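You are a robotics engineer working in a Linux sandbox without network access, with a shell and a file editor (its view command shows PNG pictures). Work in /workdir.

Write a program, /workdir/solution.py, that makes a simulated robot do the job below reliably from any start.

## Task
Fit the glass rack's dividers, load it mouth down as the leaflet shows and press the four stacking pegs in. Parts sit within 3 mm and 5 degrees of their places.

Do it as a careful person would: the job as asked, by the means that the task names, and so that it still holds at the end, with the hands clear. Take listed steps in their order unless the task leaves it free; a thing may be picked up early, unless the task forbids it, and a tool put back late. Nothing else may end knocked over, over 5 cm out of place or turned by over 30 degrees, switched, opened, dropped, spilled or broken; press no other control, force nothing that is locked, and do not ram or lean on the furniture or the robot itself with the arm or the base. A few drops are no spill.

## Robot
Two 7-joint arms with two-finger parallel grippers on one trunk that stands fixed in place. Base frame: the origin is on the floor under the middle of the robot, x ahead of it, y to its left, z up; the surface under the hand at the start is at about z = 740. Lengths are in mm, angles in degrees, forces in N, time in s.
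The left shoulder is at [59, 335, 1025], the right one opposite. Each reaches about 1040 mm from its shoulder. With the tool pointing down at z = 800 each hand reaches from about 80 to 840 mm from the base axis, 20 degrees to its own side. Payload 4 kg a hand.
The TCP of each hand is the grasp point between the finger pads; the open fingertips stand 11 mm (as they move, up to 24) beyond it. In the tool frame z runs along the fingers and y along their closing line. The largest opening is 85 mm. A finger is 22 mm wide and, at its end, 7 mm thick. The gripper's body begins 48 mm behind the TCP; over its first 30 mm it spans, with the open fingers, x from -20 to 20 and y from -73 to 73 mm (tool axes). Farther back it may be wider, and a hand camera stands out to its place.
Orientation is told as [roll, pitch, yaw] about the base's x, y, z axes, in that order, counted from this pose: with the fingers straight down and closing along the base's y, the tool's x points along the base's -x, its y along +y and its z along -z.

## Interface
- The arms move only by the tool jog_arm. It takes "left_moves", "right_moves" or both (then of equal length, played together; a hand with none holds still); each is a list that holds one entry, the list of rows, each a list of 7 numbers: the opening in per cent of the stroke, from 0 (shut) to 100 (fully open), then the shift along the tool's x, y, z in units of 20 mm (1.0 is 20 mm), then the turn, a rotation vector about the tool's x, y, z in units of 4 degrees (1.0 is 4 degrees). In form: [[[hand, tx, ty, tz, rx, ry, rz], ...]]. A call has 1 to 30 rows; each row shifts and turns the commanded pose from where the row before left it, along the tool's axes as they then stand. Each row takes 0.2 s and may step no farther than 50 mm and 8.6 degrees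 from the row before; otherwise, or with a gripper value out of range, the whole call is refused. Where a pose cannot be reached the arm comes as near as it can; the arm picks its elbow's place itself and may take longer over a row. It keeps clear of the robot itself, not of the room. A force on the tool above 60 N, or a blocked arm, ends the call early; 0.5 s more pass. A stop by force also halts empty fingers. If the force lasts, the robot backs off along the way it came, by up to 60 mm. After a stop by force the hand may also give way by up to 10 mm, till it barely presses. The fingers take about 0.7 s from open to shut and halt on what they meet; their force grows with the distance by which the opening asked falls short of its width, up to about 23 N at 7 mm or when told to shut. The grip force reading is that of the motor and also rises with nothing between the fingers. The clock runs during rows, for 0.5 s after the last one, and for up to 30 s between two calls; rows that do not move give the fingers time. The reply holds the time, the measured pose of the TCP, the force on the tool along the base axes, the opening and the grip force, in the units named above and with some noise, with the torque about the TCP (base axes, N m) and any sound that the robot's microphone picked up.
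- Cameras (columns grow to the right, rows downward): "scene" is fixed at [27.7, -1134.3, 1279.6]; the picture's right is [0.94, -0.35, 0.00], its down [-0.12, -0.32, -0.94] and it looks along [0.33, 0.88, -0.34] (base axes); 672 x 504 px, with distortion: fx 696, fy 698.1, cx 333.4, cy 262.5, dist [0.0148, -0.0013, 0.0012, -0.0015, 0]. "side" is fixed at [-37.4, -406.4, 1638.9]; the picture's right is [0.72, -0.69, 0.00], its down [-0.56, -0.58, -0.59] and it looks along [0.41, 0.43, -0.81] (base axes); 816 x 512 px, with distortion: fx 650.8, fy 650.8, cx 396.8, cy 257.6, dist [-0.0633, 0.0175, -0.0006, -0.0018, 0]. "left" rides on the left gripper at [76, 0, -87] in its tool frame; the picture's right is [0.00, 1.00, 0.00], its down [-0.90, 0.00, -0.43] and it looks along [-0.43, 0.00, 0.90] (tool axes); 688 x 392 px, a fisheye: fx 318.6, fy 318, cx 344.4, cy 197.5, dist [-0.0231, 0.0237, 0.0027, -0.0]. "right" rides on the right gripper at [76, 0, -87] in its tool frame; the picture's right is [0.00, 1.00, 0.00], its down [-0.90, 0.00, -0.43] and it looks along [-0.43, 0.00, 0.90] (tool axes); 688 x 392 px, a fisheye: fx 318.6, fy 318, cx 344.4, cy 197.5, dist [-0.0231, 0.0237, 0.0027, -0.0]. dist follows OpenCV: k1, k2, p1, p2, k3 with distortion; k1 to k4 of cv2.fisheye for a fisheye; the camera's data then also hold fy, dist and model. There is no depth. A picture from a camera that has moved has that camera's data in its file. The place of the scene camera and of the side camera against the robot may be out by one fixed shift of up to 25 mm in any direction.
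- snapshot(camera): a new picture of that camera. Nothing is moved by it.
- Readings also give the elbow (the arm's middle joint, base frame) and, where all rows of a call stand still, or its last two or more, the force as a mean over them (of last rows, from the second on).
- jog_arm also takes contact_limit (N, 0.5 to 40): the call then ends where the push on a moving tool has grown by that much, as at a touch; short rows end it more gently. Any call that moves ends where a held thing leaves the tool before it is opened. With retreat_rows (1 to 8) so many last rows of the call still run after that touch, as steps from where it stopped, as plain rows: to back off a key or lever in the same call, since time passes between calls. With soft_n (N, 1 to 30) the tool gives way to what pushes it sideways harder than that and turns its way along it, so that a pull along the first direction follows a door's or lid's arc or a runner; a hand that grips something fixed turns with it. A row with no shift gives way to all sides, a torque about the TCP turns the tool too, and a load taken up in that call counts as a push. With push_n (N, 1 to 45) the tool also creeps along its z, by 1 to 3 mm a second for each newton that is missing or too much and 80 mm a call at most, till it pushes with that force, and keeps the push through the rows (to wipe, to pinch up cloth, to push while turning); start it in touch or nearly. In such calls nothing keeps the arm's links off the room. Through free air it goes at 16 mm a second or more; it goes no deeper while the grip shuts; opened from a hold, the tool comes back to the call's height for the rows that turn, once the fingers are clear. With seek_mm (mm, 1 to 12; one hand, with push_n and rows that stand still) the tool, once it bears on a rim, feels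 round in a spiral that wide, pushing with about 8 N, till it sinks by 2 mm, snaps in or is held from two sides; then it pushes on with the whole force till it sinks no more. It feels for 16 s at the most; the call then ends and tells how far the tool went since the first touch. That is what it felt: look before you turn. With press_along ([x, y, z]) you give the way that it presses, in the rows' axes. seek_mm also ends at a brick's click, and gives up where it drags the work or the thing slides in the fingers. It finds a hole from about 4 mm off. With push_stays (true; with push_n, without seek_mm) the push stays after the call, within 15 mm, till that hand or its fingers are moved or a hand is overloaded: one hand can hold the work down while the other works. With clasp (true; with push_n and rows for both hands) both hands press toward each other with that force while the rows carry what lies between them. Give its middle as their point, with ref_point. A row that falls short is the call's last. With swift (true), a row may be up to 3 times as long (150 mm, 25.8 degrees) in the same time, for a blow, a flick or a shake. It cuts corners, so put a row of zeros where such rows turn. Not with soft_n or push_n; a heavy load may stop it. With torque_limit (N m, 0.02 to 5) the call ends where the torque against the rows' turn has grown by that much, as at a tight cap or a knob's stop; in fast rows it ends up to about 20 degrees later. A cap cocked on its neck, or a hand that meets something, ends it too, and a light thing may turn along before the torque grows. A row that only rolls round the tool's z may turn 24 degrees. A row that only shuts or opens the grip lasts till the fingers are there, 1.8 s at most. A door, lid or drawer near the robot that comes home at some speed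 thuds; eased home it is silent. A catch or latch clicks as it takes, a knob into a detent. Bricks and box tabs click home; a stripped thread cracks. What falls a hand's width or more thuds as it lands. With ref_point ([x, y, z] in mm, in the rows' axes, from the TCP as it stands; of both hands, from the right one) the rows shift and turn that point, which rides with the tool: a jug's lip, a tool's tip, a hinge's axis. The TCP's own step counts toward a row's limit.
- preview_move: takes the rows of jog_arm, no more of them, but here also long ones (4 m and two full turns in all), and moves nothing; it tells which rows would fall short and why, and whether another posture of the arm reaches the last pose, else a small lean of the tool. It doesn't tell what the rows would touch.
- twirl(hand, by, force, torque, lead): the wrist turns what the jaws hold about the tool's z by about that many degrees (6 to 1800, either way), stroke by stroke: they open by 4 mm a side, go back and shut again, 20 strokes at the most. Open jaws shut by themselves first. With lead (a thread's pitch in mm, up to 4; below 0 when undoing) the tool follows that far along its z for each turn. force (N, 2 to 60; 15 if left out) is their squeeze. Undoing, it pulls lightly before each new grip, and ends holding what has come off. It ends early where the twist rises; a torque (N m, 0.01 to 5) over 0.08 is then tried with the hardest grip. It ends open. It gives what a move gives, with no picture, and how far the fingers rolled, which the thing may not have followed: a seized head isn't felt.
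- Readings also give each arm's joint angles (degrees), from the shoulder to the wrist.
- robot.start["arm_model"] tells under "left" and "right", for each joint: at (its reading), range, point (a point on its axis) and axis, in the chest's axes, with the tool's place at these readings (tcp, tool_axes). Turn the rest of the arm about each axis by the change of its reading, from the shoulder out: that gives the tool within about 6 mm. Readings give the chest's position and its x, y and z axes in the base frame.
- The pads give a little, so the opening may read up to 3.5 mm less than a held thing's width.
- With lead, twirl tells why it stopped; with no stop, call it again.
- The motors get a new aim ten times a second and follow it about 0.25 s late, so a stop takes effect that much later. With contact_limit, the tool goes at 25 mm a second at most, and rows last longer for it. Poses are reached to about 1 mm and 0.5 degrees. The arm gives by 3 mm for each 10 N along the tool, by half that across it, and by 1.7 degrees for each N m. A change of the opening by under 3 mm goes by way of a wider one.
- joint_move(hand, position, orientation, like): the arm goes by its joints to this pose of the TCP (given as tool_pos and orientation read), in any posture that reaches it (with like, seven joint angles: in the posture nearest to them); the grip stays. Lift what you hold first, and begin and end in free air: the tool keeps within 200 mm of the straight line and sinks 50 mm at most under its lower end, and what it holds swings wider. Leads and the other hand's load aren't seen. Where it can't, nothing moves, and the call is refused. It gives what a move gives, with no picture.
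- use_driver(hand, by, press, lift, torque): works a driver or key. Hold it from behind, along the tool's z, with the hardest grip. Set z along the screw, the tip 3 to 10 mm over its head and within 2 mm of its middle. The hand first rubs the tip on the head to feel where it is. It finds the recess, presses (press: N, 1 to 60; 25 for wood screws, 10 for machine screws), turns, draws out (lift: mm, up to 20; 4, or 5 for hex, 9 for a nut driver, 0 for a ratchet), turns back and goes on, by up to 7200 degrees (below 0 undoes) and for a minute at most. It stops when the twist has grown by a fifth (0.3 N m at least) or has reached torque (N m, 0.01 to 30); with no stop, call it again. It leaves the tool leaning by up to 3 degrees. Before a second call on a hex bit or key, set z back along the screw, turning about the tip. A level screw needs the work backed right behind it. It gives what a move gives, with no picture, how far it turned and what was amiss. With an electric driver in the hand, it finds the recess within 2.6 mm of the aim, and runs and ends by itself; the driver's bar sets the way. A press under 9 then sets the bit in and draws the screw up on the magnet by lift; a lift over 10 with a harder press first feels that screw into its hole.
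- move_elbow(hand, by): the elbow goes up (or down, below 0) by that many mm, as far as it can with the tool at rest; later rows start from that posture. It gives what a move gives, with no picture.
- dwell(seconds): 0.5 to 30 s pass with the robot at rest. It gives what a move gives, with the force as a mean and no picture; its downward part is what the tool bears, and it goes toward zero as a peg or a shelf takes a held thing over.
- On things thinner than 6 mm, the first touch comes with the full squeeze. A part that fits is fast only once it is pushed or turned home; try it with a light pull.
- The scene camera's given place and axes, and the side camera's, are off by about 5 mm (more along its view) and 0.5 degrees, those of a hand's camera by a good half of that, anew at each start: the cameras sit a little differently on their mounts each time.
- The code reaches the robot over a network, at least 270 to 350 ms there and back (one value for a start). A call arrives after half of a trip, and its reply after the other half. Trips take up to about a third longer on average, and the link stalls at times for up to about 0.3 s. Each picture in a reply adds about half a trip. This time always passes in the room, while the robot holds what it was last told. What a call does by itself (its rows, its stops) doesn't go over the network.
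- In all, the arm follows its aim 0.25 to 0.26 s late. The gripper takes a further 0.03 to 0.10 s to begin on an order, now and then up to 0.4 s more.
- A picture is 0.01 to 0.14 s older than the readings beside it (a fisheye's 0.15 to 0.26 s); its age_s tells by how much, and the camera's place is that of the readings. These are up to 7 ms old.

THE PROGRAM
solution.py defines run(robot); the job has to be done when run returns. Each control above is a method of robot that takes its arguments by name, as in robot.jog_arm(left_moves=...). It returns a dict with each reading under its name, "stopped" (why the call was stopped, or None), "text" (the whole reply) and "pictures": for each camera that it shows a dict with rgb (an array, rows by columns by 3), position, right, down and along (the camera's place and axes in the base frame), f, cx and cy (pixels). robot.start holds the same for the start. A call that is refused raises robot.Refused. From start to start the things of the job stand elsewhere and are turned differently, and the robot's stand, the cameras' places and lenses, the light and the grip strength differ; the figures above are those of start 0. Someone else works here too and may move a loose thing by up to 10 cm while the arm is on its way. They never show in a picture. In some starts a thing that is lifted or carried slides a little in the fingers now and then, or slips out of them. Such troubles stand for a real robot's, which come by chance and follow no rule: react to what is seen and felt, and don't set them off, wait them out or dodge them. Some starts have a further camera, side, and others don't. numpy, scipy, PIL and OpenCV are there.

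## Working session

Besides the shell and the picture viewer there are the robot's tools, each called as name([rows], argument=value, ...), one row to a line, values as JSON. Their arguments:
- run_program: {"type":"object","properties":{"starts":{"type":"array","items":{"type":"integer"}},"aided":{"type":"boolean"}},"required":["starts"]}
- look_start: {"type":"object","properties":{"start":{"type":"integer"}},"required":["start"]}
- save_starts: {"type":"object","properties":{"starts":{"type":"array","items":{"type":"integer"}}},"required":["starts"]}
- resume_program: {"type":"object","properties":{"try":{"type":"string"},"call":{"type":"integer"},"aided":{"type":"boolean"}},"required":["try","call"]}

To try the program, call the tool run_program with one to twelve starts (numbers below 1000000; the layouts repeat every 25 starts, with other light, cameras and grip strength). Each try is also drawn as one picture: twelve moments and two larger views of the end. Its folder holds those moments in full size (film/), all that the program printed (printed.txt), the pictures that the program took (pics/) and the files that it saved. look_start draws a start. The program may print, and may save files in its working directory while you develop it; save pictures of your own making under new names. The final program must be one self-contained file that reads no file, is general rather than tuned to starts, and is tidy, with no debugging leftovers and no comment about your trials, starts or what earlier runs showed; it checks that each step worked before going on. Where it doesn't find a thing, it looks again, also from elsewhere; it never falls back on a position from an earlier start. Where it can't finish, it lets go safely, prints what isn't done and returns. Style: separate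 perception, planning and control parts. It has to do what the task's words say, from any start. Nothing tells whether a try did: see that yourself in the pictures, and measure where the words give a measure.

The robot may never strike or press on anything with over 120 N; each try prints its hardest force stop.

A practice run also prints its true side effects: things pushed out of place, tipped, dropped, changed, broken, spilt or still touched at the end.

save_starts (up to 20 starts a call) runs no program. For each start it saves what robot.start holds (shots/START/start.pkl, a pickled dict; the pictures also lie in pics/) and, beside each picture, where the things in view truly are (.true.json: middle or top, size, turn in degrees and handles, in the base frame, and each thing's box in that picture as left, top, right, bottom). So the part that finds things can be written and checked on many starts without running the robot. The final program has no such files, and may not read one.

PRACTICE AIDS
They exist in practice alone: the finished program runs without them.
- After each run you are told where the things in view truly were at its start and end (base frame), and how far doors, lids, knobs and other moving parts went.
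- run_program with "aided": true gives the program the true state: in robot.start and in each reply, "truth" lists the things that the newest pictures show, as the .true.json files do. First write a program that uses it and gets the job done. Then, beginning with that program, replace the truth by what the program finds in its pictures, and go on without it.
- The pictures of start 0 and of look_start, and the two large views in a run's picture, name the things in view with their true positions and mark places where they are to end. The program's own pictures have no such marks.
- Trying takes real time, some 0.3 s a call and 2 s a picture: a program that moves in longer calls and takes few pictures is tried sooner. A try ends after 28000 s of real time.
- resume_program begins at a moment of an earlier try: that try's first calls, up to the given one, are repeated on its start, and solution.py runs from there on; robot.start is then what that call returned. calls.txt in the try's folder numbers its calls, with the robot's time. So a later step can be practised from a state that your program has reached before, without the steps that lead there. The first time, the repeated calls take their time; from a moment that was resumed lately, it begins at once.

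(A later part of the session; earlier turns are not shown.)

```bash
cd /workdir && cat src/50_plan.py
```

```text
# ======================================================================================
# Planning
# ======================================================================================

SIDES = {"left": 1, "right": -1}
HIGH_HOVER, LOW_HOVER = 90.0, 42.0
HANDOVER_GAP = 120.0
FINGER_PLAY = 21.0
SHOVE = 50.0
ELBOW_SWINGS = np.radians([[20.0], [35.0], [50.0]])


def hand_angles(side, R):
    """The tool's lean as a level rotation vector, and its yaw counted within what this arm's wrist turns through."""
    axis = np.cross(-EZ, R[:, 2])
    lean = unit(axis) * angle_between(-EZ, R[:, 2])
    middle = 135.0 * SIDES[side]
    return np.array([lean[0], lean[1], middle + wrap(heading(from_rotvec(-lean) @ R @ -EX) - middle)])


def path_through(side, waypoints, step, turn_step=8.4):
    """Poses along straight lines through the waypoints, no more than a step apart, each waypoint twice."""
    poses = []
    for a, b in zip(waypoints, waypoints[1:]):
        first, last = hand_angles(side, a.R), hand_angles(side, b.R)
        change = np.hypot(*(last - first)[:2]) + abs(last[2] - first[2])
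        count = int(max(1, np.ceil(np.linalg.norm(b.p - a.p) / step), np.ceil(change / turn_step)))
        poses += poses[-1:]
        for share in np.arange(1, count + 1) / count:
            x, y, yaw = first + share * (last - first)
            poses.append(Pose(a.p + share * (b.p - a.p), from_rotvec([x, y, 0]) @ tool_axes(yaw)))
    return poses


def backed(tool, by):
    return tool.shifted(-by * tool.R[:, 2])


def raised(tool, by):
    return tool.shifted(by * EZ)


def entry_height(kind):
    """How far over its seat a part is held while the cameras check it."""
    return PIN + 16 if kind == "peg" else DIVIDER_HEIGHT + 18


def release_gap(kind):
    return 8.0 if kind in GLASSES else 11.0


def finger_floor(part):
    """How low the fingertips may go beside a part: clear of the trays' rims, unless it lies lower."""
    lowest = part.surface()[:, 2].min() + (-2.6 if part.kind in DIVIDERS else 1.0)
    return TABLE + TRAY_RIM if part.tilt < 20 else min(lowest, TABLE + TRAY_RIM)


def turns_of(kind):
    """The turns about its upright that leave a part looking the same."""
    return [level_pose(0, 0, 0, yaw) for yaw in range(0, 360, 180 if kind in DIVIDERS else 15)]


def divider_grips(tilt):
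    """Pinches on a divider's upper edge; if it has fallen, also on its lower edge and across its face."""
    for lean, along, way in itertools.product((0, 15, -15, 30, -30), (0, 10, 17, 52, 66, 80, 89), (-1, 1)):
        if along or way > 0:
            yield abs(lean) + 0.3 * abs(way * along + 6), tool_axes(0, lean), [way * along, 0, 40], 12
    if tilt < 20:
        return
    for lean, along in itertools.product((0, 30, -30), (-66, 66, 0)):
        yield 80 + abs(lean), turn(EX, 180) @ tool_axes(0, lean), [along, 0, 14], 12
    spots = [(along, 0) for along in (20, 55, 68, 80, 89)] + [(along, 7) for along in range(78, 97, 3)]
    depths = ((65, 7, 0), (95, 1.8, 0), (90, 8.5, 14), (90, 8.5, -14), (110, 14, 28), (110, 14, -28))
    for face, way, (along, lean), (cost, past, roll) in itertools.product((1, -1), (1, -1), spots, depths):
        axes, point = turn(EX, face * 90 + roll) @ turn(EY, -way * lean), [way * along, 0, DIVIDER_HEIGHT / 2]
        yield cost + 0.2 * abs(along - 55) + lean, axes, point, past - 0.1 * lean


def glass_grips(kind, tilt):
    """Grips across a glass near its closed end; if it has fallen, also near its mouth, so as to hand it over."""
    for lean in range(-165, 181, 15):
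        if abs(lean) <= (45 if tilt < 20 else 60):
            yield abs(lean), tool_axes(0, lean), [0, 0, 68 if abs(lean) <= 45 else height_of(kind) - 20], 12
        if tilt >= 20 and abs(lean) >= 60:
            for height, past in itertools.product((28, 16), (12, 6)):
                cost = 0.6 * abs(abs(lean) - min(tilt, 135)) + 28 - height + 3 * (12 - past)
                yield cost, tool_axes(0, lean), [0, 0, height], past


def peg_grips(tilt):
    """Grips across a peg's head; for one that has fallen they end short of the table, and some go from end to end."""
    if tilt < 60:
        yield from ((abs(lean), tool_axes(0, lean), [0, 0, 37], 12) for lean in range(-45, 46, 15))
    if tilt < 20:
        return
    for lean, sign in itertools.product(range(30, 151, 15), (1, -1)):
        cos, sin = np.cos(np.radians(lean)), np.sin(np.radians(lean))
        cost = 25 + 0.4 * min(abs(lean - 55), abs(lean - 100) + 10) + 20 * cos ** 6
        for extra, height, depth in ((0, 37, 7.5), (45, 28, 3.5)):
            past = (depth - 11 * abs(cos)) / sin
            yield cost + extra, tool_axes(0, sign * lean), [0, 0, height - 0.5 * (12 - past) * cos], past
    for sign, (aside, past) in itertools.product((1, -1), ((0, 7.5), (2, 5.3), (-2, 5.3), (5.7, 5.3), (-5.7, 5.3))):
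        yield 60 + abs(aside), turn(EX, sign * 90), [aside, 0, height_of("peg") / 2], past


def grips_for(kind, tilt):
    """Ways to hold a part, the best first: their cost, and the tool's pose in the part's frame.

    They are listed as cost, the tool's axes, a point of the part and how far the fingertips go past it.
    """
    rows = divider_grips(tilt) if kind in DIVIDERS else peg_grips(tilt) if kind == "peg" else glass_grips(kind, tilt)
    grips = [(cost, Pose(np.array(point, float), R), past) for cost, R, point, past in rows]
    return [(cost, backed(grip, fingertip(grip_width(kind, grip.inverse())) - past))
            for cost, grip, past in sorted(grips, key=lambda row: row[0])]


def taking_grips(kind, in_hand):
    """The grips with which the other hand can take over a part that is held in this way, each with its cost."""
    giver = hand_balls(round(grip_width(kind, in_hand)))
    centres = in_hand.inverse().apply(giver[:, :3])
    for (cost, grip), spin in itertools.product(grips_for(kind, 0), turns_of(kind)[::1 if kind in DIVIDERS else 2]):
        taker = hand_balls(round(grip_width(kind, grip.inverse()) + FINGER_PLAY))
        if np.min(cdist(centres, (spin @ grip).apply(taker[:, :3])) - taker[:, 3] - giver[:, 3:]) > 12:
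            yield cost, spin @ grip


def skewed(part, by):
    """A part's pose once closing fingers have swung it round on the table by so many degrees."""
    return Pose(part.middle, turn(EZ, by)) @ part.pose.shifted(-part.middle)


def free_run(part, way, obstacles):
    """How far a part can slide in a direction before it meets something, up to SHOVE mm."""
    steps = np.arange(0, SHOVE + 5, 2.0)
    points = part.surface() + steps[:, None, None] * way
    gaps = np.array([obstacle.distance(points).min(axis=1) for obstacle in obstacles])
    blocked = np.any(gaps < np.minimum(gaps[:, :1], 0) - 1, axis=0)
    return steps[blocked.argmax() if blocked.any() else -1] - 4


@dataclass
class Fetch:
    """A plan to pick a part up: which hand holds it how, and where it could then go."""
    cost: float
    side: str
    part: Part
    grip: Pose
    skew: float
    opening: float
    end: Pose

    @property
    def tool(self):
        return skewed(self.part, self.skew) @ self.grip


class Planner:
    """Chooses grips, ways and viewpoints that are within reach and keep the hands clear of things."""

    def __init__(self, scene, start):
        self.scene = scene
        self.shoulder, self.bones = {}, {}
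        chest = Pose(np.array(start["chest position"], float), np.array(start["chest axes"], float).T)
        for side in SIDES:
            model = start["arm_model"][side]
            shoulder, elbow, wrist = np.array(model["point"], float)[[1, 3, 5]]
            self.shoulder[side] = chest.apply(shoulder)
            self.bones[side] = np.linalg.norm([elbow - shoulder, wrist - elbow, model["tcp"] - wrist], axis=1)
        self.random = np.random.default_rng(0)
        self.daring = 0.0

    def whim(self):
        """A random cost that makes plans differ after setbacks."""
        return self.daring * self.random.random()

    def spare(self, side, tool):
        """How far a pose is from the nearest of the arm's limits, in mm or thirds of a degree; the elbow may swing."""
        (upper, fore, hand), sign = self.bones[side], SIDES[side]
        arm = backed(tool, hand).p - self.shoulder[side]
        length = np.linalg.norm(arm)
        stretch = min(upper + fore - 8 - length, 0.4 * (length - 270))
        if stretch < 0:
            return stretch
        along, ahead = arm / length, (upper ** 2 - fore ** 2 + length ** 2) / (2 * length)
        up = unit(EZ - along[2] * along)
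        swings = np.cos(ELBOW_SWINGS) * up + sign * np.sin(ELBOW_SWINGS) * np.cross(up, along)
        forearm = unit(arm - ahead * along - np.sqrt(upper ** 2 - ahead ** 2) * swings) @ tool.R
        bend = np.degrees(np.arccos(forearm[:, 2]))
        yaw = sign * hand_angles(side, tool.R)[2]
        roll = yaw + wrap(sign * np.degrees(np.arctan2(-forearm[:, 1], -forearm[:, 0])) - yaw)
        lift = np.degrees(np.arcsin(along[2]) + np.arccos(ahead / upper))
        wrist = np.minimum.reduce([112 - bend, 0.5 * (bend - 8), roll - 3, 357 - roll]).max()
        return min(stretch, 3 * min(wrist, 92 - lift, yaw + 42, 305 - yaw))

    def strain(self, side, *tools):
        """0 where the arm reaches all these poses at ease, more near its limits, infinite beyond them."""
        spare = min(self.spare(side, tool) for tool in tools)
        return np.inf if spare < 0 else max(0.0, 0.4 * (36 - spare))

    @staticmethod
    def room(tools, opening, obstacles, floor=TABLE + TRAY_RIM):
        """The hand's least clearance in these poses; its fingertips may go down to the floor."""
        balls = hand_balls(round(opening))
        lowest = np.where(balls[:, 2] > -15, floor, TABLE + TRAY_RIM + 4) + balls[:, 3]
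        least = 10.0
        for tool in tools:
            points = tool.apply(balls[:, :3])
            if (points[:, 2] < lowest).any():
                return -1.0
            for group in (balls[:, 2] > -60, balls[:, 2] <= -60):
                least = clearance(obstacles, points[group], balls[group, 3], least)
            if least < 0:
                break
        return least

    def pick_room(self, part, tool, opening, but=None):
        """The least clearance while the hand comes down on a part, closes on it and lifts it."""
        obstacles, floor = self.scene.obstacles(but or part) + self.scene.fittings, finger_floor(part)
        width = grip_width(part.kind, tool.inverse() @ part.pose)
        least = self.room([backed(tool, by) for by in (0, 20, LOW_HOVER, HIGH_HOVER)], opening, obstacles, floor)
        for closing, lifts in (((opening + width) / 2, (0,)), (width, (0, 20, LOW_HOVER, HIGH_HOVER))):
            if least > 0:
                least = min(least, self.room([raised(tool, by) for by in lifts], closing, obstacles, floor - 0.5))
        return least

    def best_few(self, options, room_of, count=3):
        """Of (cost, *rest) options the few cheapest, a lack of room counted in; those without room are left out."""
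        kept = []
        for cost, *rest in sorted((option for option in options if np.isfinite(option[0])), key=lambda o: o[0]):
            if len(kept) >= count and cost > kept[count - 1][0]:
                break
            room = room_of(*rest)
            if room > 1.0:
                kept = sorted(kept + [(cost + 60 / room - 6, *rest)], key=lambda option: option[0])
        return kept[:count]

    def turn_cost(self, side, a, b):
        return 0.06 * np.abs(hand_angles(side, a.R) - hand_angles(side, b.R)).sum() + self.whim()

    def seats(self, side, kind, in_hand, targets, coming_from, but=None):
        """Ways to set a held part at one of the targets: cost, the target's index and the part's pose there."""
        options, rise = [], entry_height(kind)
        loose = [part for part in self.scene.loose if part is not but]
        for index, target in enumerate(targets):
            if clearance(loose, Part(kind, target).surface()) < -1:
                continue
            near_first = 0.03 * (500 - np.linalg.norm(target.p[:2] - self.shoulder[side][:2]))
            for spin in turns_of(kind):
                tool = target @ spin @ in_hand.inverse()
                if tool.R[2, 2] > (0.05 if kind == "peg" else -0.45) or abs(tool.R[2, 1]) > 0.3:
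                    continue
                cost = self.strain(side, tool, raised(tool, rise + 25)) + self.turn_cost(side, coming_from, tool)
                options.append((cost + near_first + 0.03 * SIDES[side] * target.p[1], index, target @ spin))
        obstacles = self.scene.obstacles(but) + self.scene.fittings

        def room_of(_, seat):
            tool = seat @ in_hand.inverse()
            sweep = [raised(tool, by) for by in (0, 20, rise, HIGH_HOVER)]
            return self.room(sweep, grip_width(kind, in_hand) + release_gap(kind), obstacles, finger_floor(Part(kind, seat)))

        return self.best_few(options, room_of)

    def picks(self, side, part, grip, now, but):
        """Ways to come down on a part with this grip: cost, the grip as turned round the part, skew and opening."""
        options, width = [], grip_width(part.kind, grip.inverse())
        skews = (0, 15, -15, 30, -30) if part.kind == "peg" and part.tilt >= 60 else (0,)
        for skew in skews[:3] if width > 50 else skews:
            pose, span = skewed(part, skew), width + 0.6 * abs(skew)
            for held in (spin @ grip for spin in turns_of(part.kind)):
                tool = pose @ held
                if tool.R[2, 2] < -0.45 and (part.kind != "peg" or abs(tool.R[2, 1]) < 0.3):
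                    cost = self.strain(side, tool, backed(tool, HIGH_HOVER), raised(tool, HIGH_HOVER))
                    cost += 0.8 * abs(skew) + 30 * tool.R[2, 1] ** 2 + self.turn_cost(side, now, tool)
                    options += [(cost + extra, held, skew, span + gap) for extra, gap in ((0, FINGER_PLAY), (4, 11), (12, 6))]

        def room_of(held, skew, opening):
            return self.pick_room(part, skewed(part, skew) @ held, opening, but)

        return self.best_few(options, room_of, 2)

    def fetches(self, part, targets, hands, but=None, enough=6):
        """Plans to pick a part up such that it can be set at one of the targets, if any are given; the best first."""
        plans = []
        for (grip_cost, grip), side in itertools.product(grips_for(part.kind, part.tilt), SIDES):
            if len(plans) >= enough and (enough == 1 or grip_cost > plans[enough - 1].cost):
                break
            picks = self.picks(side, part, grip, hands[side], but)
            if not picks or (targets is None and not any(taking_grips(part.kind, grip.inverse()))):
                continue
            across = 0.2 * max(0.0, -SIDES[side] * (part.middle[1] - self.scene.rack.p[1]))
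            ends = [(0, 0, None)] if targets is None else self.seats(
                side, part.kind, grip.inverse(), targets, part.pose @ picks[0][1], but or part)
            plans += [Fetch(grip_cost + across + cost + end_cost, side, part, *pick, seat and seat @ grip)
                      for (cost, *pick), (end_cost, _, seat) in itertools.product(picks, ends[:2])]
            plans.sort(key=lambda plan: plan.cost)
        return plans

    def route(self, side, start, goal, opening, load=None, others=(), but=None):
        """Waypoints that lead up, across and down to the goal by a short, safe way; None if there are none."""
        balls = np.vstack([hand_balls(round(opening))[::5], body_balls()])
        if load is not None:
            balls = np.vstack([balls, np.column_stack([load, np.zeros(len(load))])])
        tall = list(others) + ([self.scene.leaflet] if self.scene.leaflet else [])
        low = [obstacle for obstacle in self.scene.obstacles(but) if obstacle is not self.scene.leaflet]

        def gaps(*tools):
            """The room beyond the safe margins: beside the tall things, and over the table and the low ones."""
            points = np.vstack([tool.apply(balls[:, :3]) for tool in tools])
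            radii = np.tile(balls[:, 3], len(tools))
            over, under = np.min(points[:, 2] - radii) - TABLE - CLIP_TOP - 12, points[:, 2] - radii < TABLE + 190
            if over > -1 and under.any():
                over = min(over, clearance(low, points[under], radii[under], 15) - 14)
            return clearance(tall, points, radii, 12) - 8, over

        def column(end, tight):
            free = []
            for tool in (raised(end, by) for by in np.arange(0, 300, 10)):
                beside, over = gaps(tool)
                if beside < tight or self.spare(side, tool) < min(0, self.spare(side, end) - 8):
                    break
                free += [tool] * bool(over > 0)
            return free[:1] + free[1:14:3]

        def free(a, b):
            if (id(a), id(b)) not in tried:
                tools = [a] + path_through(side, [a, b], 15.0)
                beside, over = gaps(*tools)
                leaving, arriving = any(a is tool for tool in exits), any(b is tool for tool in entries)
                tried[id(a), id(b)] = (over > -1 and beside >= min(tight_start * leaving, tight_goal * arriving)
                                       and min(self.spare(side, tool) for tool in tools[::3]) >= least_spare)
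            return tried[id(a), id(b)]

        def length(way):
            points = np.array([tool.p for tool in (start, *way, goal)])
            return np.linalg.norm(np.diff(points, axis=0), axis=1).sum() + 0.5 * points[:, 2].max() + 15 * len(way)

        tight_start, tight_goal = min(0, gaps(start)[0] - 1), np.clip(gaps(goal)[0] - 1, -8, 0)
        least_spare = min(0, self.spare(side, start) - 8)
        exits, entries, tried = column(start, tight_start), column(goal, tight_goal), {}
        if not exits or not entries:
            return None
        detours = [()] + [(via,) for via in self.vias(side, exits[0], entries[0]) if min(gaps(via)) > 0]
        for way in sorted(((a, *detour, b) for a in exits for b in entries for detour in detours), key=length):
            if all(free(a, b) for a, b in zip(way, way[1:])):
                return [*way, goal]
        return None

    def vias(self, side, a, b):
        """Poses by way of which the hand might get from one pose to another."""
        yaw = (hand_angles(side, a.R)[2] + hand_angles(side, b.R)[2]) / 2
        spots = [point + shift for point in (a.p, (a.p + b.p) / 2, b.p)
                 for shift in (0, -130 * EX, 130 * SIDES[side] * EY, 130 * (SIDES[side] * EY - EX))]
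        poses = [Pose(np.array([*spot[:2], z]), R) for spot in spots for R in (a.R, b.R, tool_axes(yaw))
                 for z in (max(a.p[2], b.p[2]), max(min(a.p[2], b.p[2]) + 80, TABLE + 230))]
        return [pose for pose in poses if self.spare(side, pose) > 0]

    def viewpoints(self, side, point, now, distance, earlier=()):
        """Poses from which a hand's camera looks down on a point, from another side than the earlier views."""
        options, obstacles = [], self.scene.obstacles()
        for yaw, lean in itertools.product(range(0, 360, 30), (0, 15, -15, -30, 30)):
            R = tool_axes(yaw, lean)
            sight = R @ turn(EY, -14) @ EZ
            tool = Pose(point - distance * sight - R @ CAMERA_ON_TOOL, R)
            cost = sum(1.5 * max(0.0, 42 - angle_between(sight, point - view.pose.p)) for view in earlier)
            cost += 40 * (self.scene.leaflet.distance(point - np.outer((60, 120, 180), sight)).min() < 10)
            options.append((self.strain(side, tool) + self.turn_cost(side, now, tool) + 0.3 * abs(lean + 5) + cost, tool))
        return [tool for _, tool in self.best_few(options, lambda tool: self.room([tool], STROKE, obstacles), 5)]

    def lookouts(self, side, part, now, avoid):
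        """Poses from which the idle hand's camera sees a part over the rack from aside, the best first."""
        options, sign = [], SIDES[side]
        glance = turn(EY, -12) @ turn(EX, 14 * sign)
        for swing, distance, roll in itertools.product(range(-40, 61, 10), (330, 370, 420), (0, 25, 50)):
            away = turn(EZ, sign * (90 + swing)) @ EX
            sight = from_rotvec(42 * np.cross(EZ, away)) @ tool_axes(sign * swing) @ glance
            R = sight @ turn(EZ, -sign * roll) @ glance.T
            tool = Pose(part.middle - distance * sight[:, 2] - R @ CAMERA_ON_TOOL, R)
            edge_on = abs(unit(sight[:, 2] * [1, 1, 0]) @ part.pose.R[:, 0]) if part.kind in DIVIDERS else 0
            cost = 0.1 * (distance - 330) + 0.05 * (abs(swing) + roll) + 40 * edge_on ** 6
            options.append((self.strain(side, tool) + cost + 0.03 * np.linalg.norm(tool.p - now.p) + self.whim(), tool))
        obstacles = self.scene.obstacles() + list(avoid)
        return [tool for _, tool in self.best_few(options, lambda tool: self.room([tool], STROKE, obstacles) - 5, 4)]

    def pushes(self, part, point):
        """Sides and poses in which shut fingertips touch this point on a part's top, the best first."""
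        options = []
        for side, yaw, lean in itertools.product(SIDES, range(0, 360, 15), (0, 15, -15)):
            tool = backed(Pose(point, tool_axes(part.pose.yaw + yaw, lean)), fingertip(0))
            across = 30 * abs(tool.R[:, 0] @ part.pose.R[:, 0]) if part.kind in DIVIDERS else 0
            options.append((self.strain(side, tool, raised(tool, HIGH_HOVER)) + abs(lean) + across
                            + self.turn_cost(side, Pose(point, TOOL_DOWN), tool), side, tool))
        obstacles = [obstacle for obstacle in self.scene.obstacles() if obstacle.distance(point) > 8]
        found = self.best_few(options, lambda _, tool: self.room([raised(tool, by) for by in (-3, 30)], 0, obstacles), 6)
        return [option[1:] for option in found]

    def free_spots(self, but):
        """Level spots on and beside the trays with room round them, the best few on either side of the rack."""
        scene, spots = self.scene, []
        others = scene.obstacles(but) + scene.fittings
        for tray in scene.trays:
            points = tray.apply(box_corners(np.arange(-105, 106, 35), (-220, -75, -38, 0, 38, 75, 220), (0,)))
            points[:, 2] = scene.floor(points)
            rooms = np.array([clearance(others, point[None] + 12 * EZ, enough=90) for point in points])
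            for _ in range(3):
                best = np.argmax(rooms - 0.1 * np.abs(points[:, 0] - 500))
                spots += [points[best]] * bool(rooms[best] > 50)
                rooms[np.linalg.norm(points - points[best], axis=1) < 80] = 0
        return spots

    def stopovers(self, part, targets, hands):
        """Sets of poses in which a round part can be put down so as to get a better grip on it, the best set first."""
        spots = sorted(self.free_spots(part), key=lambda spot: np.linalg.norm(spot - part.middle))
        for spot in spots if part.tilt < 45 else ():
            yield [Pose(spot, np.eye(3))]
        for spot in spots:
            middle = spot + radius_of(part.kind, part.height / 2) * EZ
            axes = [turn(EZ, yaw) @ EX for yaw in range(0, 360, 60)]
            lying = [Part(part.kind, Pose(middle - axis * part.height / 2, axes_around(axis))) for axis in axes]
            yield [each.pose for each in lying if self.fetches(each, targets, hands, but=part, enough=1)]

    def destinations(self, part, targets, hands):
        """Where to take a part, the best first: to the targets, to the other hand (None) or to a stopover."""
        if part.kind == "peg":
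            return itertools.chain([targets], self.stopovers(part, targets, hands))
        return [None, targets] if part.kind in GLASSES and part.tilt > 45 else [targets, None]

    def handovers(self, side, kind, in_hand, hands):
        """Ways to pass a held part to the other hand: its pose in the air and that hand's grip, the best first."""
        other, options = next(each for each in SIDES if each != side), []
        spot = np.array([min(self.scene.leaflet.pose.p[0] - 140, 500), 0, TABLE + 260])
        for cost, grip in itertools.islice(taking_grips(kind, in_hand), 10):
            for R in Rotation.random(600, self.random).as_matrix():
                tools = {side: Pose(spot, R) @ in_hand.inverse(), other: Pose(spot, R) @ grip}
                if all(tool.R[2, 2] < -0.1 and SIDES[each] * tool.R[1, 2] < -0.3 for each, tool in tools.items()):
                    effort = sum(self.strain(each, tool, backed(tool, HANDOVER_GAP)) + 10 * abs(tool.R[0, 2] - 0.3)
                                 + 20 * tool.R[2, 2] + self.turn_cost(each, hands[each], tool) for each, tool in tools.items())
                    options.append((cost + effort, Pose(spot, R), grip))
        options = sorted((option for option in options if np.isfinite(option[0])), key=lambda option: option[0])
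        return [option[1:] for option in options[:8]]

    def shoves_toward(self, part, way, run, obstacles):
        """Ways for shut fingertips to push a part so far in this direction: cost, side, start and end."""
        options, floor = [], finger_floor(part)
        reach = DIVIDER_HALF - 10 if part.kind in DIVIDERS else part.height / 2 - 5
        for along, depth, yaw in itertools.product((0, reach, -reach), (12, 0), heading(way) + np.arange(0, 360, 90)):
            point = part.middle + along * part.lengthwise
            tip = Pose(np.array([*point[:2], max(floor + 2, point[2] - depth)]), tool_axes(yaw))
            starts = (backed(tip, fingertip(0)).shifted(-by * way) for by in range(10, 140, 3))
            start = next((start for start in starts if self.room([start], 0, [part], floor) > 4), None)
            for side in SIDES if start else ():
                end = start.shifted((run + 6) * way)
                cost = self.strain(side, start, end, raised(start, HIGH_HOVER)) - 0.03 * SIDES[side] * point[1]
                cost += self.turn_cost(side, Pose(point, TOOL_DOWN), start) - 0.5 * depth
                options.append((cost + 0.3 * abs(np.cross(way, point - part.middle)[2]), side, start, end))

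        def room_of(_, start, end):
            sweep = [raised(tool, by) for tool in (start, end) for by in (0, 20, LOW_HOVER, HIGH_HOVER)]
            return self.room(sweep + [start.shifted((end.p - start.p) / 2)], 0, obstacles, floor)

        return self.best_few(options, room_of, 2)

    def shoves(self, part):
        """Sides, starts and ends for pushing a fallen part out to where it can be gripped, the best first."""
        options, obstacles = [], self.scene.obstacles(part) + self.scene.fittings
        for way in circle(16) @ turn(EZ, heading(part.lengthwise)).T:
            run = free_run(part, way, obstacles)
            pushes = self.shoves_toward(part, way, run, obstacles) if run > 9 else []
            moved = Part(part.kind, part.pose.shifted(run * way))
            freed = bool(pushes) and any(self.picks(side, moved, grip, pushes[0][2], part)
                                         for (_, grip), side in itertools.product(grips_for(part.kind, part.tilt), SIDES))
            options += [(cost - 60 * freed - 0.5 * run, *rest) for cost, *rest in pushes]
        return [option[1:] for option in sorted(options, key=lambda option: option[0])[:4]]
```

```bash
cd /workdir && cat src/60_arm.py && sed -n 1,260p src/70_job.py
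```

```text
# ======================================================================================
# Control
# ======================================================================================

ARM_SPRING = 1.2  # N for each mm that a pressing hand stays behind its aim
PEG_PUSH = 20.0
ELBOW_OUT = [-40, 20, -60, 95, 20, 70, 140]
EASY_JOINTS = np.array([[-115, 5, -150, 0, -80, 0, -180], [110, 126, 35, 145, 120, 117, 180]])


class Setback(Exception):
    """A step did not work out; the job takes stock and tries again."""


class Arm:
    """One arm: moves its hand along straight lines, works its fingers and takes its pictures."""

    def __init__(self, robot, side, readings):
        self.robot, self.side, self.readings = robot, side, readings
        self.mount = np.zeros(9)
        self.aim = self.pose
        self.asked = self.opening
        self.casts = []
        self.other = None

    def read(self, name):
        return self.readings[f"{self.side}_{name}"]

    @property
    def pose(self):
        angles = Rotation.from_euler("xyz", self.read("orientation"), degrees=True)
        return Pose(self.read("tool_pos") + self.mount[6:], angles.as_matrix() @ TOOL_DOWN)

    @property
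    def opening(self):
        return float(self.read("grip_width"))

    @property
    def force(self):
        return np.array(self.read("ft_force"), float)

    @property
    def pressing(self):
        return np.linalg.norm(self.force) > 3

    @property
    def stopped(self):
        return self.readings.get("stopped") or ""

    @property
    def heard(self):
        return str(self.readings.get("heard") or "")

    @property
    def twisted(self):
        """Whether the arm has got into a posture from which its joints soon come to their ends."""
        joints = np.array(self.read("joint angles"))
        return bool(np.any((joints < EASY_JOINTS[0]) | (joints > EASY_JOINTS[1])))

    def set_mount(self, mount):
        self.aim = self.aim.shifted(mount[6:] - self.mount[6:])
        self.mount = mount

    def _rows(self, poses):
        hand = float(np.clip(100 * self.asked / STROKE, 0, 100))
        return [[hand, *(a.local(b.p) / 20).tolist(), *(to_rotvec(a.R.T @ b.R) / 4).tolist()]
                for a, b in zip([self.aim, *poses], poses)]

    def _note(self, reply):
        self.readings.clear()
        self.readings.update(reply)

    def _jog(self, poses, **options):
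        self._note(self.robot.jog_arm(**{f"{self.side}_moves": [self._rows(poses)]}, **options))
        self.aim = poses[-1]
        if self.stopped or "push_n" in options or not (self.pressing or self.pose.near(self.aim, 6, 1.5)):
            self.aim = self.pose
        elif not self.pressing:
            shift, rotation = self.pose.p - self.aim.p, to_rotvec(self.aim.R.T @ self.pose.R)
            self.aim = Pose(self.aim.p + 0.4 * shift, self.aim.R @ from_rotvec(0.4 * rotation))

    def can_pass(self, waypoints):
        """Asks the robot whether the arm would reach all along this way."""
        poses = path_through(self.side, [self.aim, *waypoints], 400.0, 75.0)
        poses = [b for a, b in zip([None, *poses], poses) if a is not b]
        try:
            reply = self.robot.preview_move(**{f"{self.side}_moves": [self._rows(poses[:30])]})
        except self.robot.Refused:
            return True
        return "fall short" not in reply["text"]

    def move(self, *waypoints, step=40.0, **options):
        """Goes through the waypoints; tells whether the hand got there without a stop."""
        kept = [self.aim]
        for pose in waypoints[:-1]:
            if not pose.near(kept[-1], 2, 1):
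                kept.append(pose)
        poses = path_through(self.side, kept + [waypoints[-1]], step)
        poses += poses[-1:] * (1 if len(poses) < 6 or options else 3)
        for first in range(0, len(poses), 30):
            self._jog(poses[first:first + 30], **options)
            goal = poses[first:first + 30][-1]
            if not (self.stopped or options or self.pose.near(goal, 6, 3)) and self.pose.near(goal, 20, 6):
                self._jog([goal] * 2)
            if self.stopped or not self.pose.near(goal, 6, 3):
                return False
        return True

    def untwist(self, point):
        """Goes by the joints to a point, with the tool pointing down and the elbow up and out."""
        with suppress(self.robot.Refused):
            self._note(self.robot.joint_move(hand=self.side, position=(point - self.mount[6:]).tolist(),
                                             orientation=[0, 0, 0], like=ELBOW_OUT))
            self.aim = self.pose

    def nudge(self, goal, **options):
        """Moves by the difference between the goal and the hand's measured pose."""
        pose = self.pose
        return self.move(Pose(self.aim.p + goal.p - pose.p, goal.R @ pose.R.T @ self.aim.R), **options)

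    def settle(self, goal, within=0.5, tries=3):
        """Trims the hand's pose by small moves until it is within so many mm of the goal, sideways."""
        for _ in range(tries):
            shift, rotation = goal.p - self.pose.p, to_rotvec(self.pose.R.T @ goal.R)
            if np.linalg.norm(shift[:2]) < within and abs(shift[2]) < 1.5 and np.linalg.norm(rotation) < 0.5:
                break
            if not self.nudge(goal):
                break

    def feel_to(self, goal, limit, slack):
        """Goes slowly to the goal or to a touch; gives the mm still to go. A touch over slack mm early is tried again."""
        way = unit(goal.p - self.pose.p)
        left = (goal.p - self.pose.p) @ way
        for _ in range(4):
            self.nudge(goal, step=5.0, contact_limit=limit)
            before, left = left, (goal.p - self.pose.p) @ way
            if left < slack or before - left < 1.5 or "left the tool" in self.stopped:
                break
        return float(left)

    def press(self, force, most):
        """Presses straight down until the force is reached or the hand has sunk by most mm, then eases off; gives what was heard."""
        start, sounds = self.pose.p[2], ""
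        for _ in range(3):
            missing, left = force - self.force[2], most - (start - self.pose.p[2])
            if missing < 3 or left < 0.5:
                break
            self.move(raised(self.aim, -missing / ARM_SPRING - min(left, 8)), step=5.0, contact_limit=float(missing))
            sounds += self.heard
            if self.stopped:
                break
        self.ease()
        return sounds

    def ease(self):
        """Takes the push off whatever the hand presses on."""
        if self.pressing:
            self.move(self.pose, step=10.0)

    def seek(self, force, width):
        """Presses down and feels round for a hole; gives what was heard."""
        self._jog([self.aim] * 3, push_n=force, seek_mm=width, press_along=(-EZ @ self.aim.R).tolist())
        return self.heard

    def grip(self, opening):
        self.asked = opening
        self._jog([self.aim] * 2)

    def draw_back(self, by):
        """Opens the fingers a little and draws the hand back along them."""
        self.grip(min(self.opening + 14, STROKE))
        self.move(backed(self.aim, by), step=20.0)

    def block(self, tool=None):
        """Boxes round the hand and its camera, for the other hand to keep clear of."""
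        tool = tool or self.pose
        return [Block.spanning(tool, (-60, 85), (-85, 85), (-380, 35)),
                Block.spanning(tool, (0, 120), (-45, 45), (-140, -65))]

    def view(self, picture):
        solids = [arm.pose.apply(part) for arm in (self, self.other) for part in finger_parts(arm.opening)]
        ball = np.vstack([np.eye(3), -np.eye(3), unit(box_corners(*[(-1, 1)] * 3))]) * 1.15
        solids += [self.other.pose.apply(b[:3] + b[3] * ball) for b in body_balls()]
        view = View(picture, solids, self.mount)
        self.casts.append(view.cast)
        view.cast = np.median(self.casts, axis=0)
        return view

    def look(self):
        return self.view(self.robot.snapshot(camera=self.side)["pictures"][self.side])


@dataclass
class Load:
    """A part in a hand, with its pose in the tool's frame; if that is awkward, it has to be gripped anew."""
    arm: Arm
    kind: str
    in_hand: Pose
    awkward: bool

    @property
    def part(self):
        return Part(self.kind, self.arm.pose @ self.in_hand)

    def tool_for(self, pose):
        return pose @ self.in_hand.inverse()


class Job:
    """Takes the leaflet's steps one by one, checks each, and starts a step anew after a setback."""

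    def __init__(self, robot):
        self.robot = robot
        readings = dict(robot.start)
        left, right = (Arm(robot, side, readings) for side in SIDES)
        left.other, right.other = right, left
        self.arms = {"left": left, "right": right}
        self.scene = Scene()
        self.planner = Planner(self.scene, robot.start)
        self.load = None
        self.last_seen = None
        self.dropped = False

    # ---- Moving about

    @property
    def hands(self):
        return {side: arm.pose for side, arm in self.arms.items()}

    def carries(self, arm):
        return bool(self.load) and self.load.arm is arm

    def check_hold(self):
        load = self.load
        if load and ("left the tool" in load.arm.stopped or load.arm.opening < 0.5 * grip_width(load.kind, load.in_hand)):
            self.load, self.last_seen, self.dropped = None, load.part, True
            raise Setback(f"the {NAMES[load.kind]} slipped out of the fingers")

    def go(self, arm, *waypoints, step=40.0):
        arrived = arm.move(*waypoints, step=step)
        self.check_hold()
        if not arrived:
            raise Setback(f"the {arm.side} hand did not get where it was sent")

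    def way(self, arm, goal):
        load = Part(self.load.kind, self.load.in_hand).surface() if self.carries(arm) else None
        others = arm.other.block() + ([self.load.part] if self.carries(arm.other) else [])
        return self.planner.route(arm.side, arm.aim, goal, max(arm.opening, arm.asked), load, others)

    def reach(self, arm, *goals):
        """Goes over the things on the table to the first of the goals that has a free way; tells whether one had."""
        for goal in goals:
            way = self.way(arm, goal)
            if way and arm.can_pass(way):
                self.go(arm, *way, step=28.0 if self.carries(arm) else 45.0)
                return True
        return False

    def travel(self, arm, *goals):
        """Like reach; if need be, by way of the parking spot and with the other hand out of the way."""
        if self.reach(arm, *goals):
            return
        self.park(arm, untwist=True)
        if self.reach(arm, *goals):
            return
        if not self.carries(arm.other):
            self.park(arm.other)
        if not self.reach(arm, *goals):
            raise Setback(f"there is no free way for the {arm.side} hand")

    def park(self, arm, untwist=False):
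        """Takes a hand high up to its own side, and sets its arm's posture right there if it needs that."""
        y = SIDES[arm.side] * 450 + (self.scene.rack.p[1] / 3 if self.scene.rack else 0)
        spot = Pose(np.array([445.0, y, TABLE + 290]), tool_axes(0))
        there = np.linalg.norm(arm.pose.p - spot.p) < 20 or self.reach(arm, spot)
        if not there:
            inward = np.array([min(arm.pose.p[0], 480), *arm.pose.p[1:]])
            self.reach(arm, *(Pose(np.array([x, y, z]), arm.pose.R) for z in (spot.p[2], spot.p[2] - 50)
                              for x, y, _ in (spot.p, (spot.p + inward) / 2, inward)))
        if (untwist or arm.twisted or not there) and arm.pose.p[2] > TABLE + 225:
            arm.untwist(spot.p)
            self.check_hold()

    def look_at(self, point, distance, arm=None, earlier=()):
        """A picture from over a point, by the hand on that side."""
        arm = arm or self.arms["left" if point[1] > self.scene.rack.p[1] - 40 else "right"]
        if np.linalg.norm((arm.other.pose.p - point)[:2]) < 330:
            self.park(arm.other)
        arm.asked = STROKE
        self.travel(arm, *self.planner.viewpoints(arm.side, point, arm.pose, distance, earlier))
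        return arm.look()

    # ---- Getting to know the scene

    def find_rack(self):
        left, right = self.arms.values()
        left.asked = right.asked = STROKE
        self.park(right)
        if left.twisted:
            self.park(left)
        views = [right.look()]
        for x, y in ((420, 60), (400, -80), (470, 200)):
            self.go(left, Pose(np.array([x, y, TABLE + 300.0]), tool_axes(0)))
            views.append(left.look())
            rack = face_tag(views, search_rack(views))
            self.scene.leaflet = find_leaflet(views)
            if rack and self.scene.leaflet:
                self.scene.rack = rack
                return
        raise Setback("the rack and the leaflet were not both seen")

    def calibrate(self, arm, anchor):
        """Fits a camera's mount from views all round the rack. The anchor's arm gives the frame for both."""
        scene, sign, views = self.scene, SIDES[arm.side], []
        self.park(arm.other)
        arm.asked = STROKE
        for yaw, lean, x, y, distance in ((0, 0, 0, 120, 260), (0, 0, 0, 0, 230), (0, 22, -30, 0, 240),
                                          (90, -22, 0, 0, 240), (180, -22, 0, 0, 240), (180, -10, -20, 130, 260)):
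            R = tool_axes(sign * yaw, lean)
            aimed = scene.rack.p + [x, sign * y, RACK_WALL]
            tool = Pose(aimed - distance * R @ turn(EY, -17) @ EZ - R @ CAMERA_ON_TOOL, R)
            if self.reach(arm, tool):
                views.append(arm.look())
        mount, rack, share = fit_mount(views, search_known_rack(views, scene.rack))
        if len(views) < 4 or share < 0.6:
            raise Setback("the rack did not keep its place in the pictures")
        shift = (scene.rack.p - rack.p) * [1, 1, 0]
        shift = (0 if anchor or np.linalg.norm(shift) > 2 else shift) + (TABLE - rack.p[2]) * EZ
        arm.set_mount(np.append(mount, shift))
        scene.rack = rack.shifted(shift)
        for view in views:
            view.set_mount(arm.mount)
        return views

    def survey(self):
        scene = self.scene
        self.find_rack()
        views = {}
        for arm in self.arms.values():
            views[arm.side] = self.calibrate(arm, anchor=arm.side == "left")
            beside = scene.rack.p[1] + SIDES[arm.side] * 300
            for x in (660, 380):
                views[arm.side].append(self.look_at(np.array([x, beside, TABLE]), 350.0, arm))
        scene.leaflet = find_leaflet(views["left"][:4] + views["right"][:4]) or scene.leaflet
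        plan = read_plan(views["left"] + views["right"], scene.leaflet)
        if not plan:
            view = self.look_at(scene.leaflet.page.apply([*PAGE_PLAN, 0]) - 60 * EX, 260.0)
            plan = read_plan([view], find_leaflet([view]) or scene.leaflet)
        if not plan:
            raise Setback("the leaflet's plan could not be read")
        scene.places = rack_places(plan)
        for kinds in (("green", "brass", "blue", "yellow"), SEARCH_ORDER):
            scene.find_trays([view for side in SIDES for view in views[side][:1] + views[side][-3:]])
            scene.loose = []
            for kind, side in itertools.product(kinds, SIDES):
                centre = (560, scene.rack.p[1] + SIDES[side] * 290)
                scene.discover(views[side][:1] + views[side][-3:], kind, centre, (360, 330))
        for kind in COUNT:
            self.search(kind, COUNT[kind], 4)
        return True

    def search(self, kind, wanted, most=99):
        """Looks from more places until as many loose parts of a kind are known as are wanted."""
        scene = self.scene
        y = scene.rack.p[1]
        spots = [np.array([x, y + aside, TABLE]) for aside in (0, 280, -280, 480, -480) for x in (340, 560, 780)
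                 if abs(aside) > PAGE_HALF or x < scene.leaflet.pose.p[0]]
        if self.last_seen:
            here = np.array([*self.last_seen.middle[:2], TABLE])
            spots = [here] + sorted(spots, key=lambda spot: np.linalg.norm(spot - here))
        for spot in spots[:most]:
            if sum(part.kind == kind for part in scene.loose) >= wanted:
                break
            with suppress(Setback):
                views = [self.look_at(spot, 320.0)]
                if scene.over_rack(spot, margin=120):
                    scene.follow_rack(views)
                stray = stray_spot(views[0], kind, spot, scene.obstacles())
                if stray is not None:
                    views = self.look_round(stray, views)
                    scene.examine(views, kind, stray)
                scene.recheck(views, spot, 200.0)

    def look_round(self, point, views):
        """Adds closer pictures of a point from other sides."""
        for _ in range(3):
            with suppress(Setback):
                views = views + [self.look_at(point, 250.0, earlier=views[1:])]
        return views

    # ---- Picking up

    def post_lookout(self, arm, part, busy):
        """Puts the idle hand where its camera sees the part arrive, clear of the poses in which the other is busy."""
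        avoid = [block for tool in busy for block in arm.other.block(tool)]
        arm.asked = STROKE
        spots = self.planner.lookouts(arm.side, part, arm.pose, avoid)
        if any(spot.near(arm.pose, 45, 15) for spot in spots) and self.planner.room([arm.pose], STROKE, avoid) > 3:
            return
        if not self.load and spots and not self.way(arm, spots[0]):
            self.park(arm.other)
        if not self.reach(arm, *spots):
            self.park(arm, untwist=True)
            self.reach(arm, *spots)

    def can_follow(self, plan):
        """Posts the other hand for a plan and tells whether the arm can then go all its way."""
        arm, kind, hover = self.arms[plan.side], plan.part.kind, backed(plan.tool, HIGH_HOVER)
        if plan.end is None:
            self.park(arm.other)
            onward = [raised(plan.tool, HIGH_HOVER)]
        else:
            arrival = raised(plan.end, entry_height(kind))
            self.post_lookout(arm.other, Part(kind, arrival @ plan.grip.inverse()), [hover, plan.tool, arrival])
            load = Part(kind, plan.grip.inverse()).surface()
            onward = self.planner.route(arm.side, plan.tool, arrival, plan.opening, load, arm.other.block(), plan.part)
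            onward = onward and [*onward, plan.end]
        there = onward and self.way(arm, hover)
        return bool(there) and arm.can_pass([*there, plan.tool, *onward])

    def shove(self, part):
        """Pushes a fallen part into the open with the shut fingertips."""
        for side, start, end in self.planner.shoves(part):
            arm = self.arms[side]
            self.park(arm.other)
            arm.asked = 0
            if arm.can_pass([raised(start, HIGH_HOVER), start, end]) and self.reach(arm, raised(start, HIGH_HOVER)):
                self.go(arm, raised(start, LOW_HOVER), step=20.0)
                arm.settle(raised(start, LOW_HOVER), within=1.0)
                if arm.feel_to(start, 4.0, 4.0) < 4:
                    arm.feel_to(end, 5.0, 30.0)
                arm.move(raised(arm.pose, HIGH_HOVER), step=15.0)
                return

    def choose_fetch(self, kind, targets):
        """The best plan that the arm can follow, and whether the part has to be gripped anew after it."""
        scene = self.scene
        if self.dropped:
            self.dropped = False
            self.search(kind, sum(part.kind == kind for part in scene.loose) + 1, 4)
        self.search(kind, 1)
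        parts = sorted((part for part in scene.loose if part.kind == kind), key=lambda part: (
            part.tilt < 5, not scene.over_rack(part.middle), np.linalg.norm(part.middle - scene.rack.p)))
        for part in parts:
            for goals in self.planner.destinations(part, targets, self.hands):
                for plan in self.planner.fetches(part, goals, self.hands)[:10]:
                    if self.can_follow(plan):
                        return plan, goals is not targets
        self.last_seen = parts[0] if parts else None
        if parts and parts[0].tilt > 20:
```

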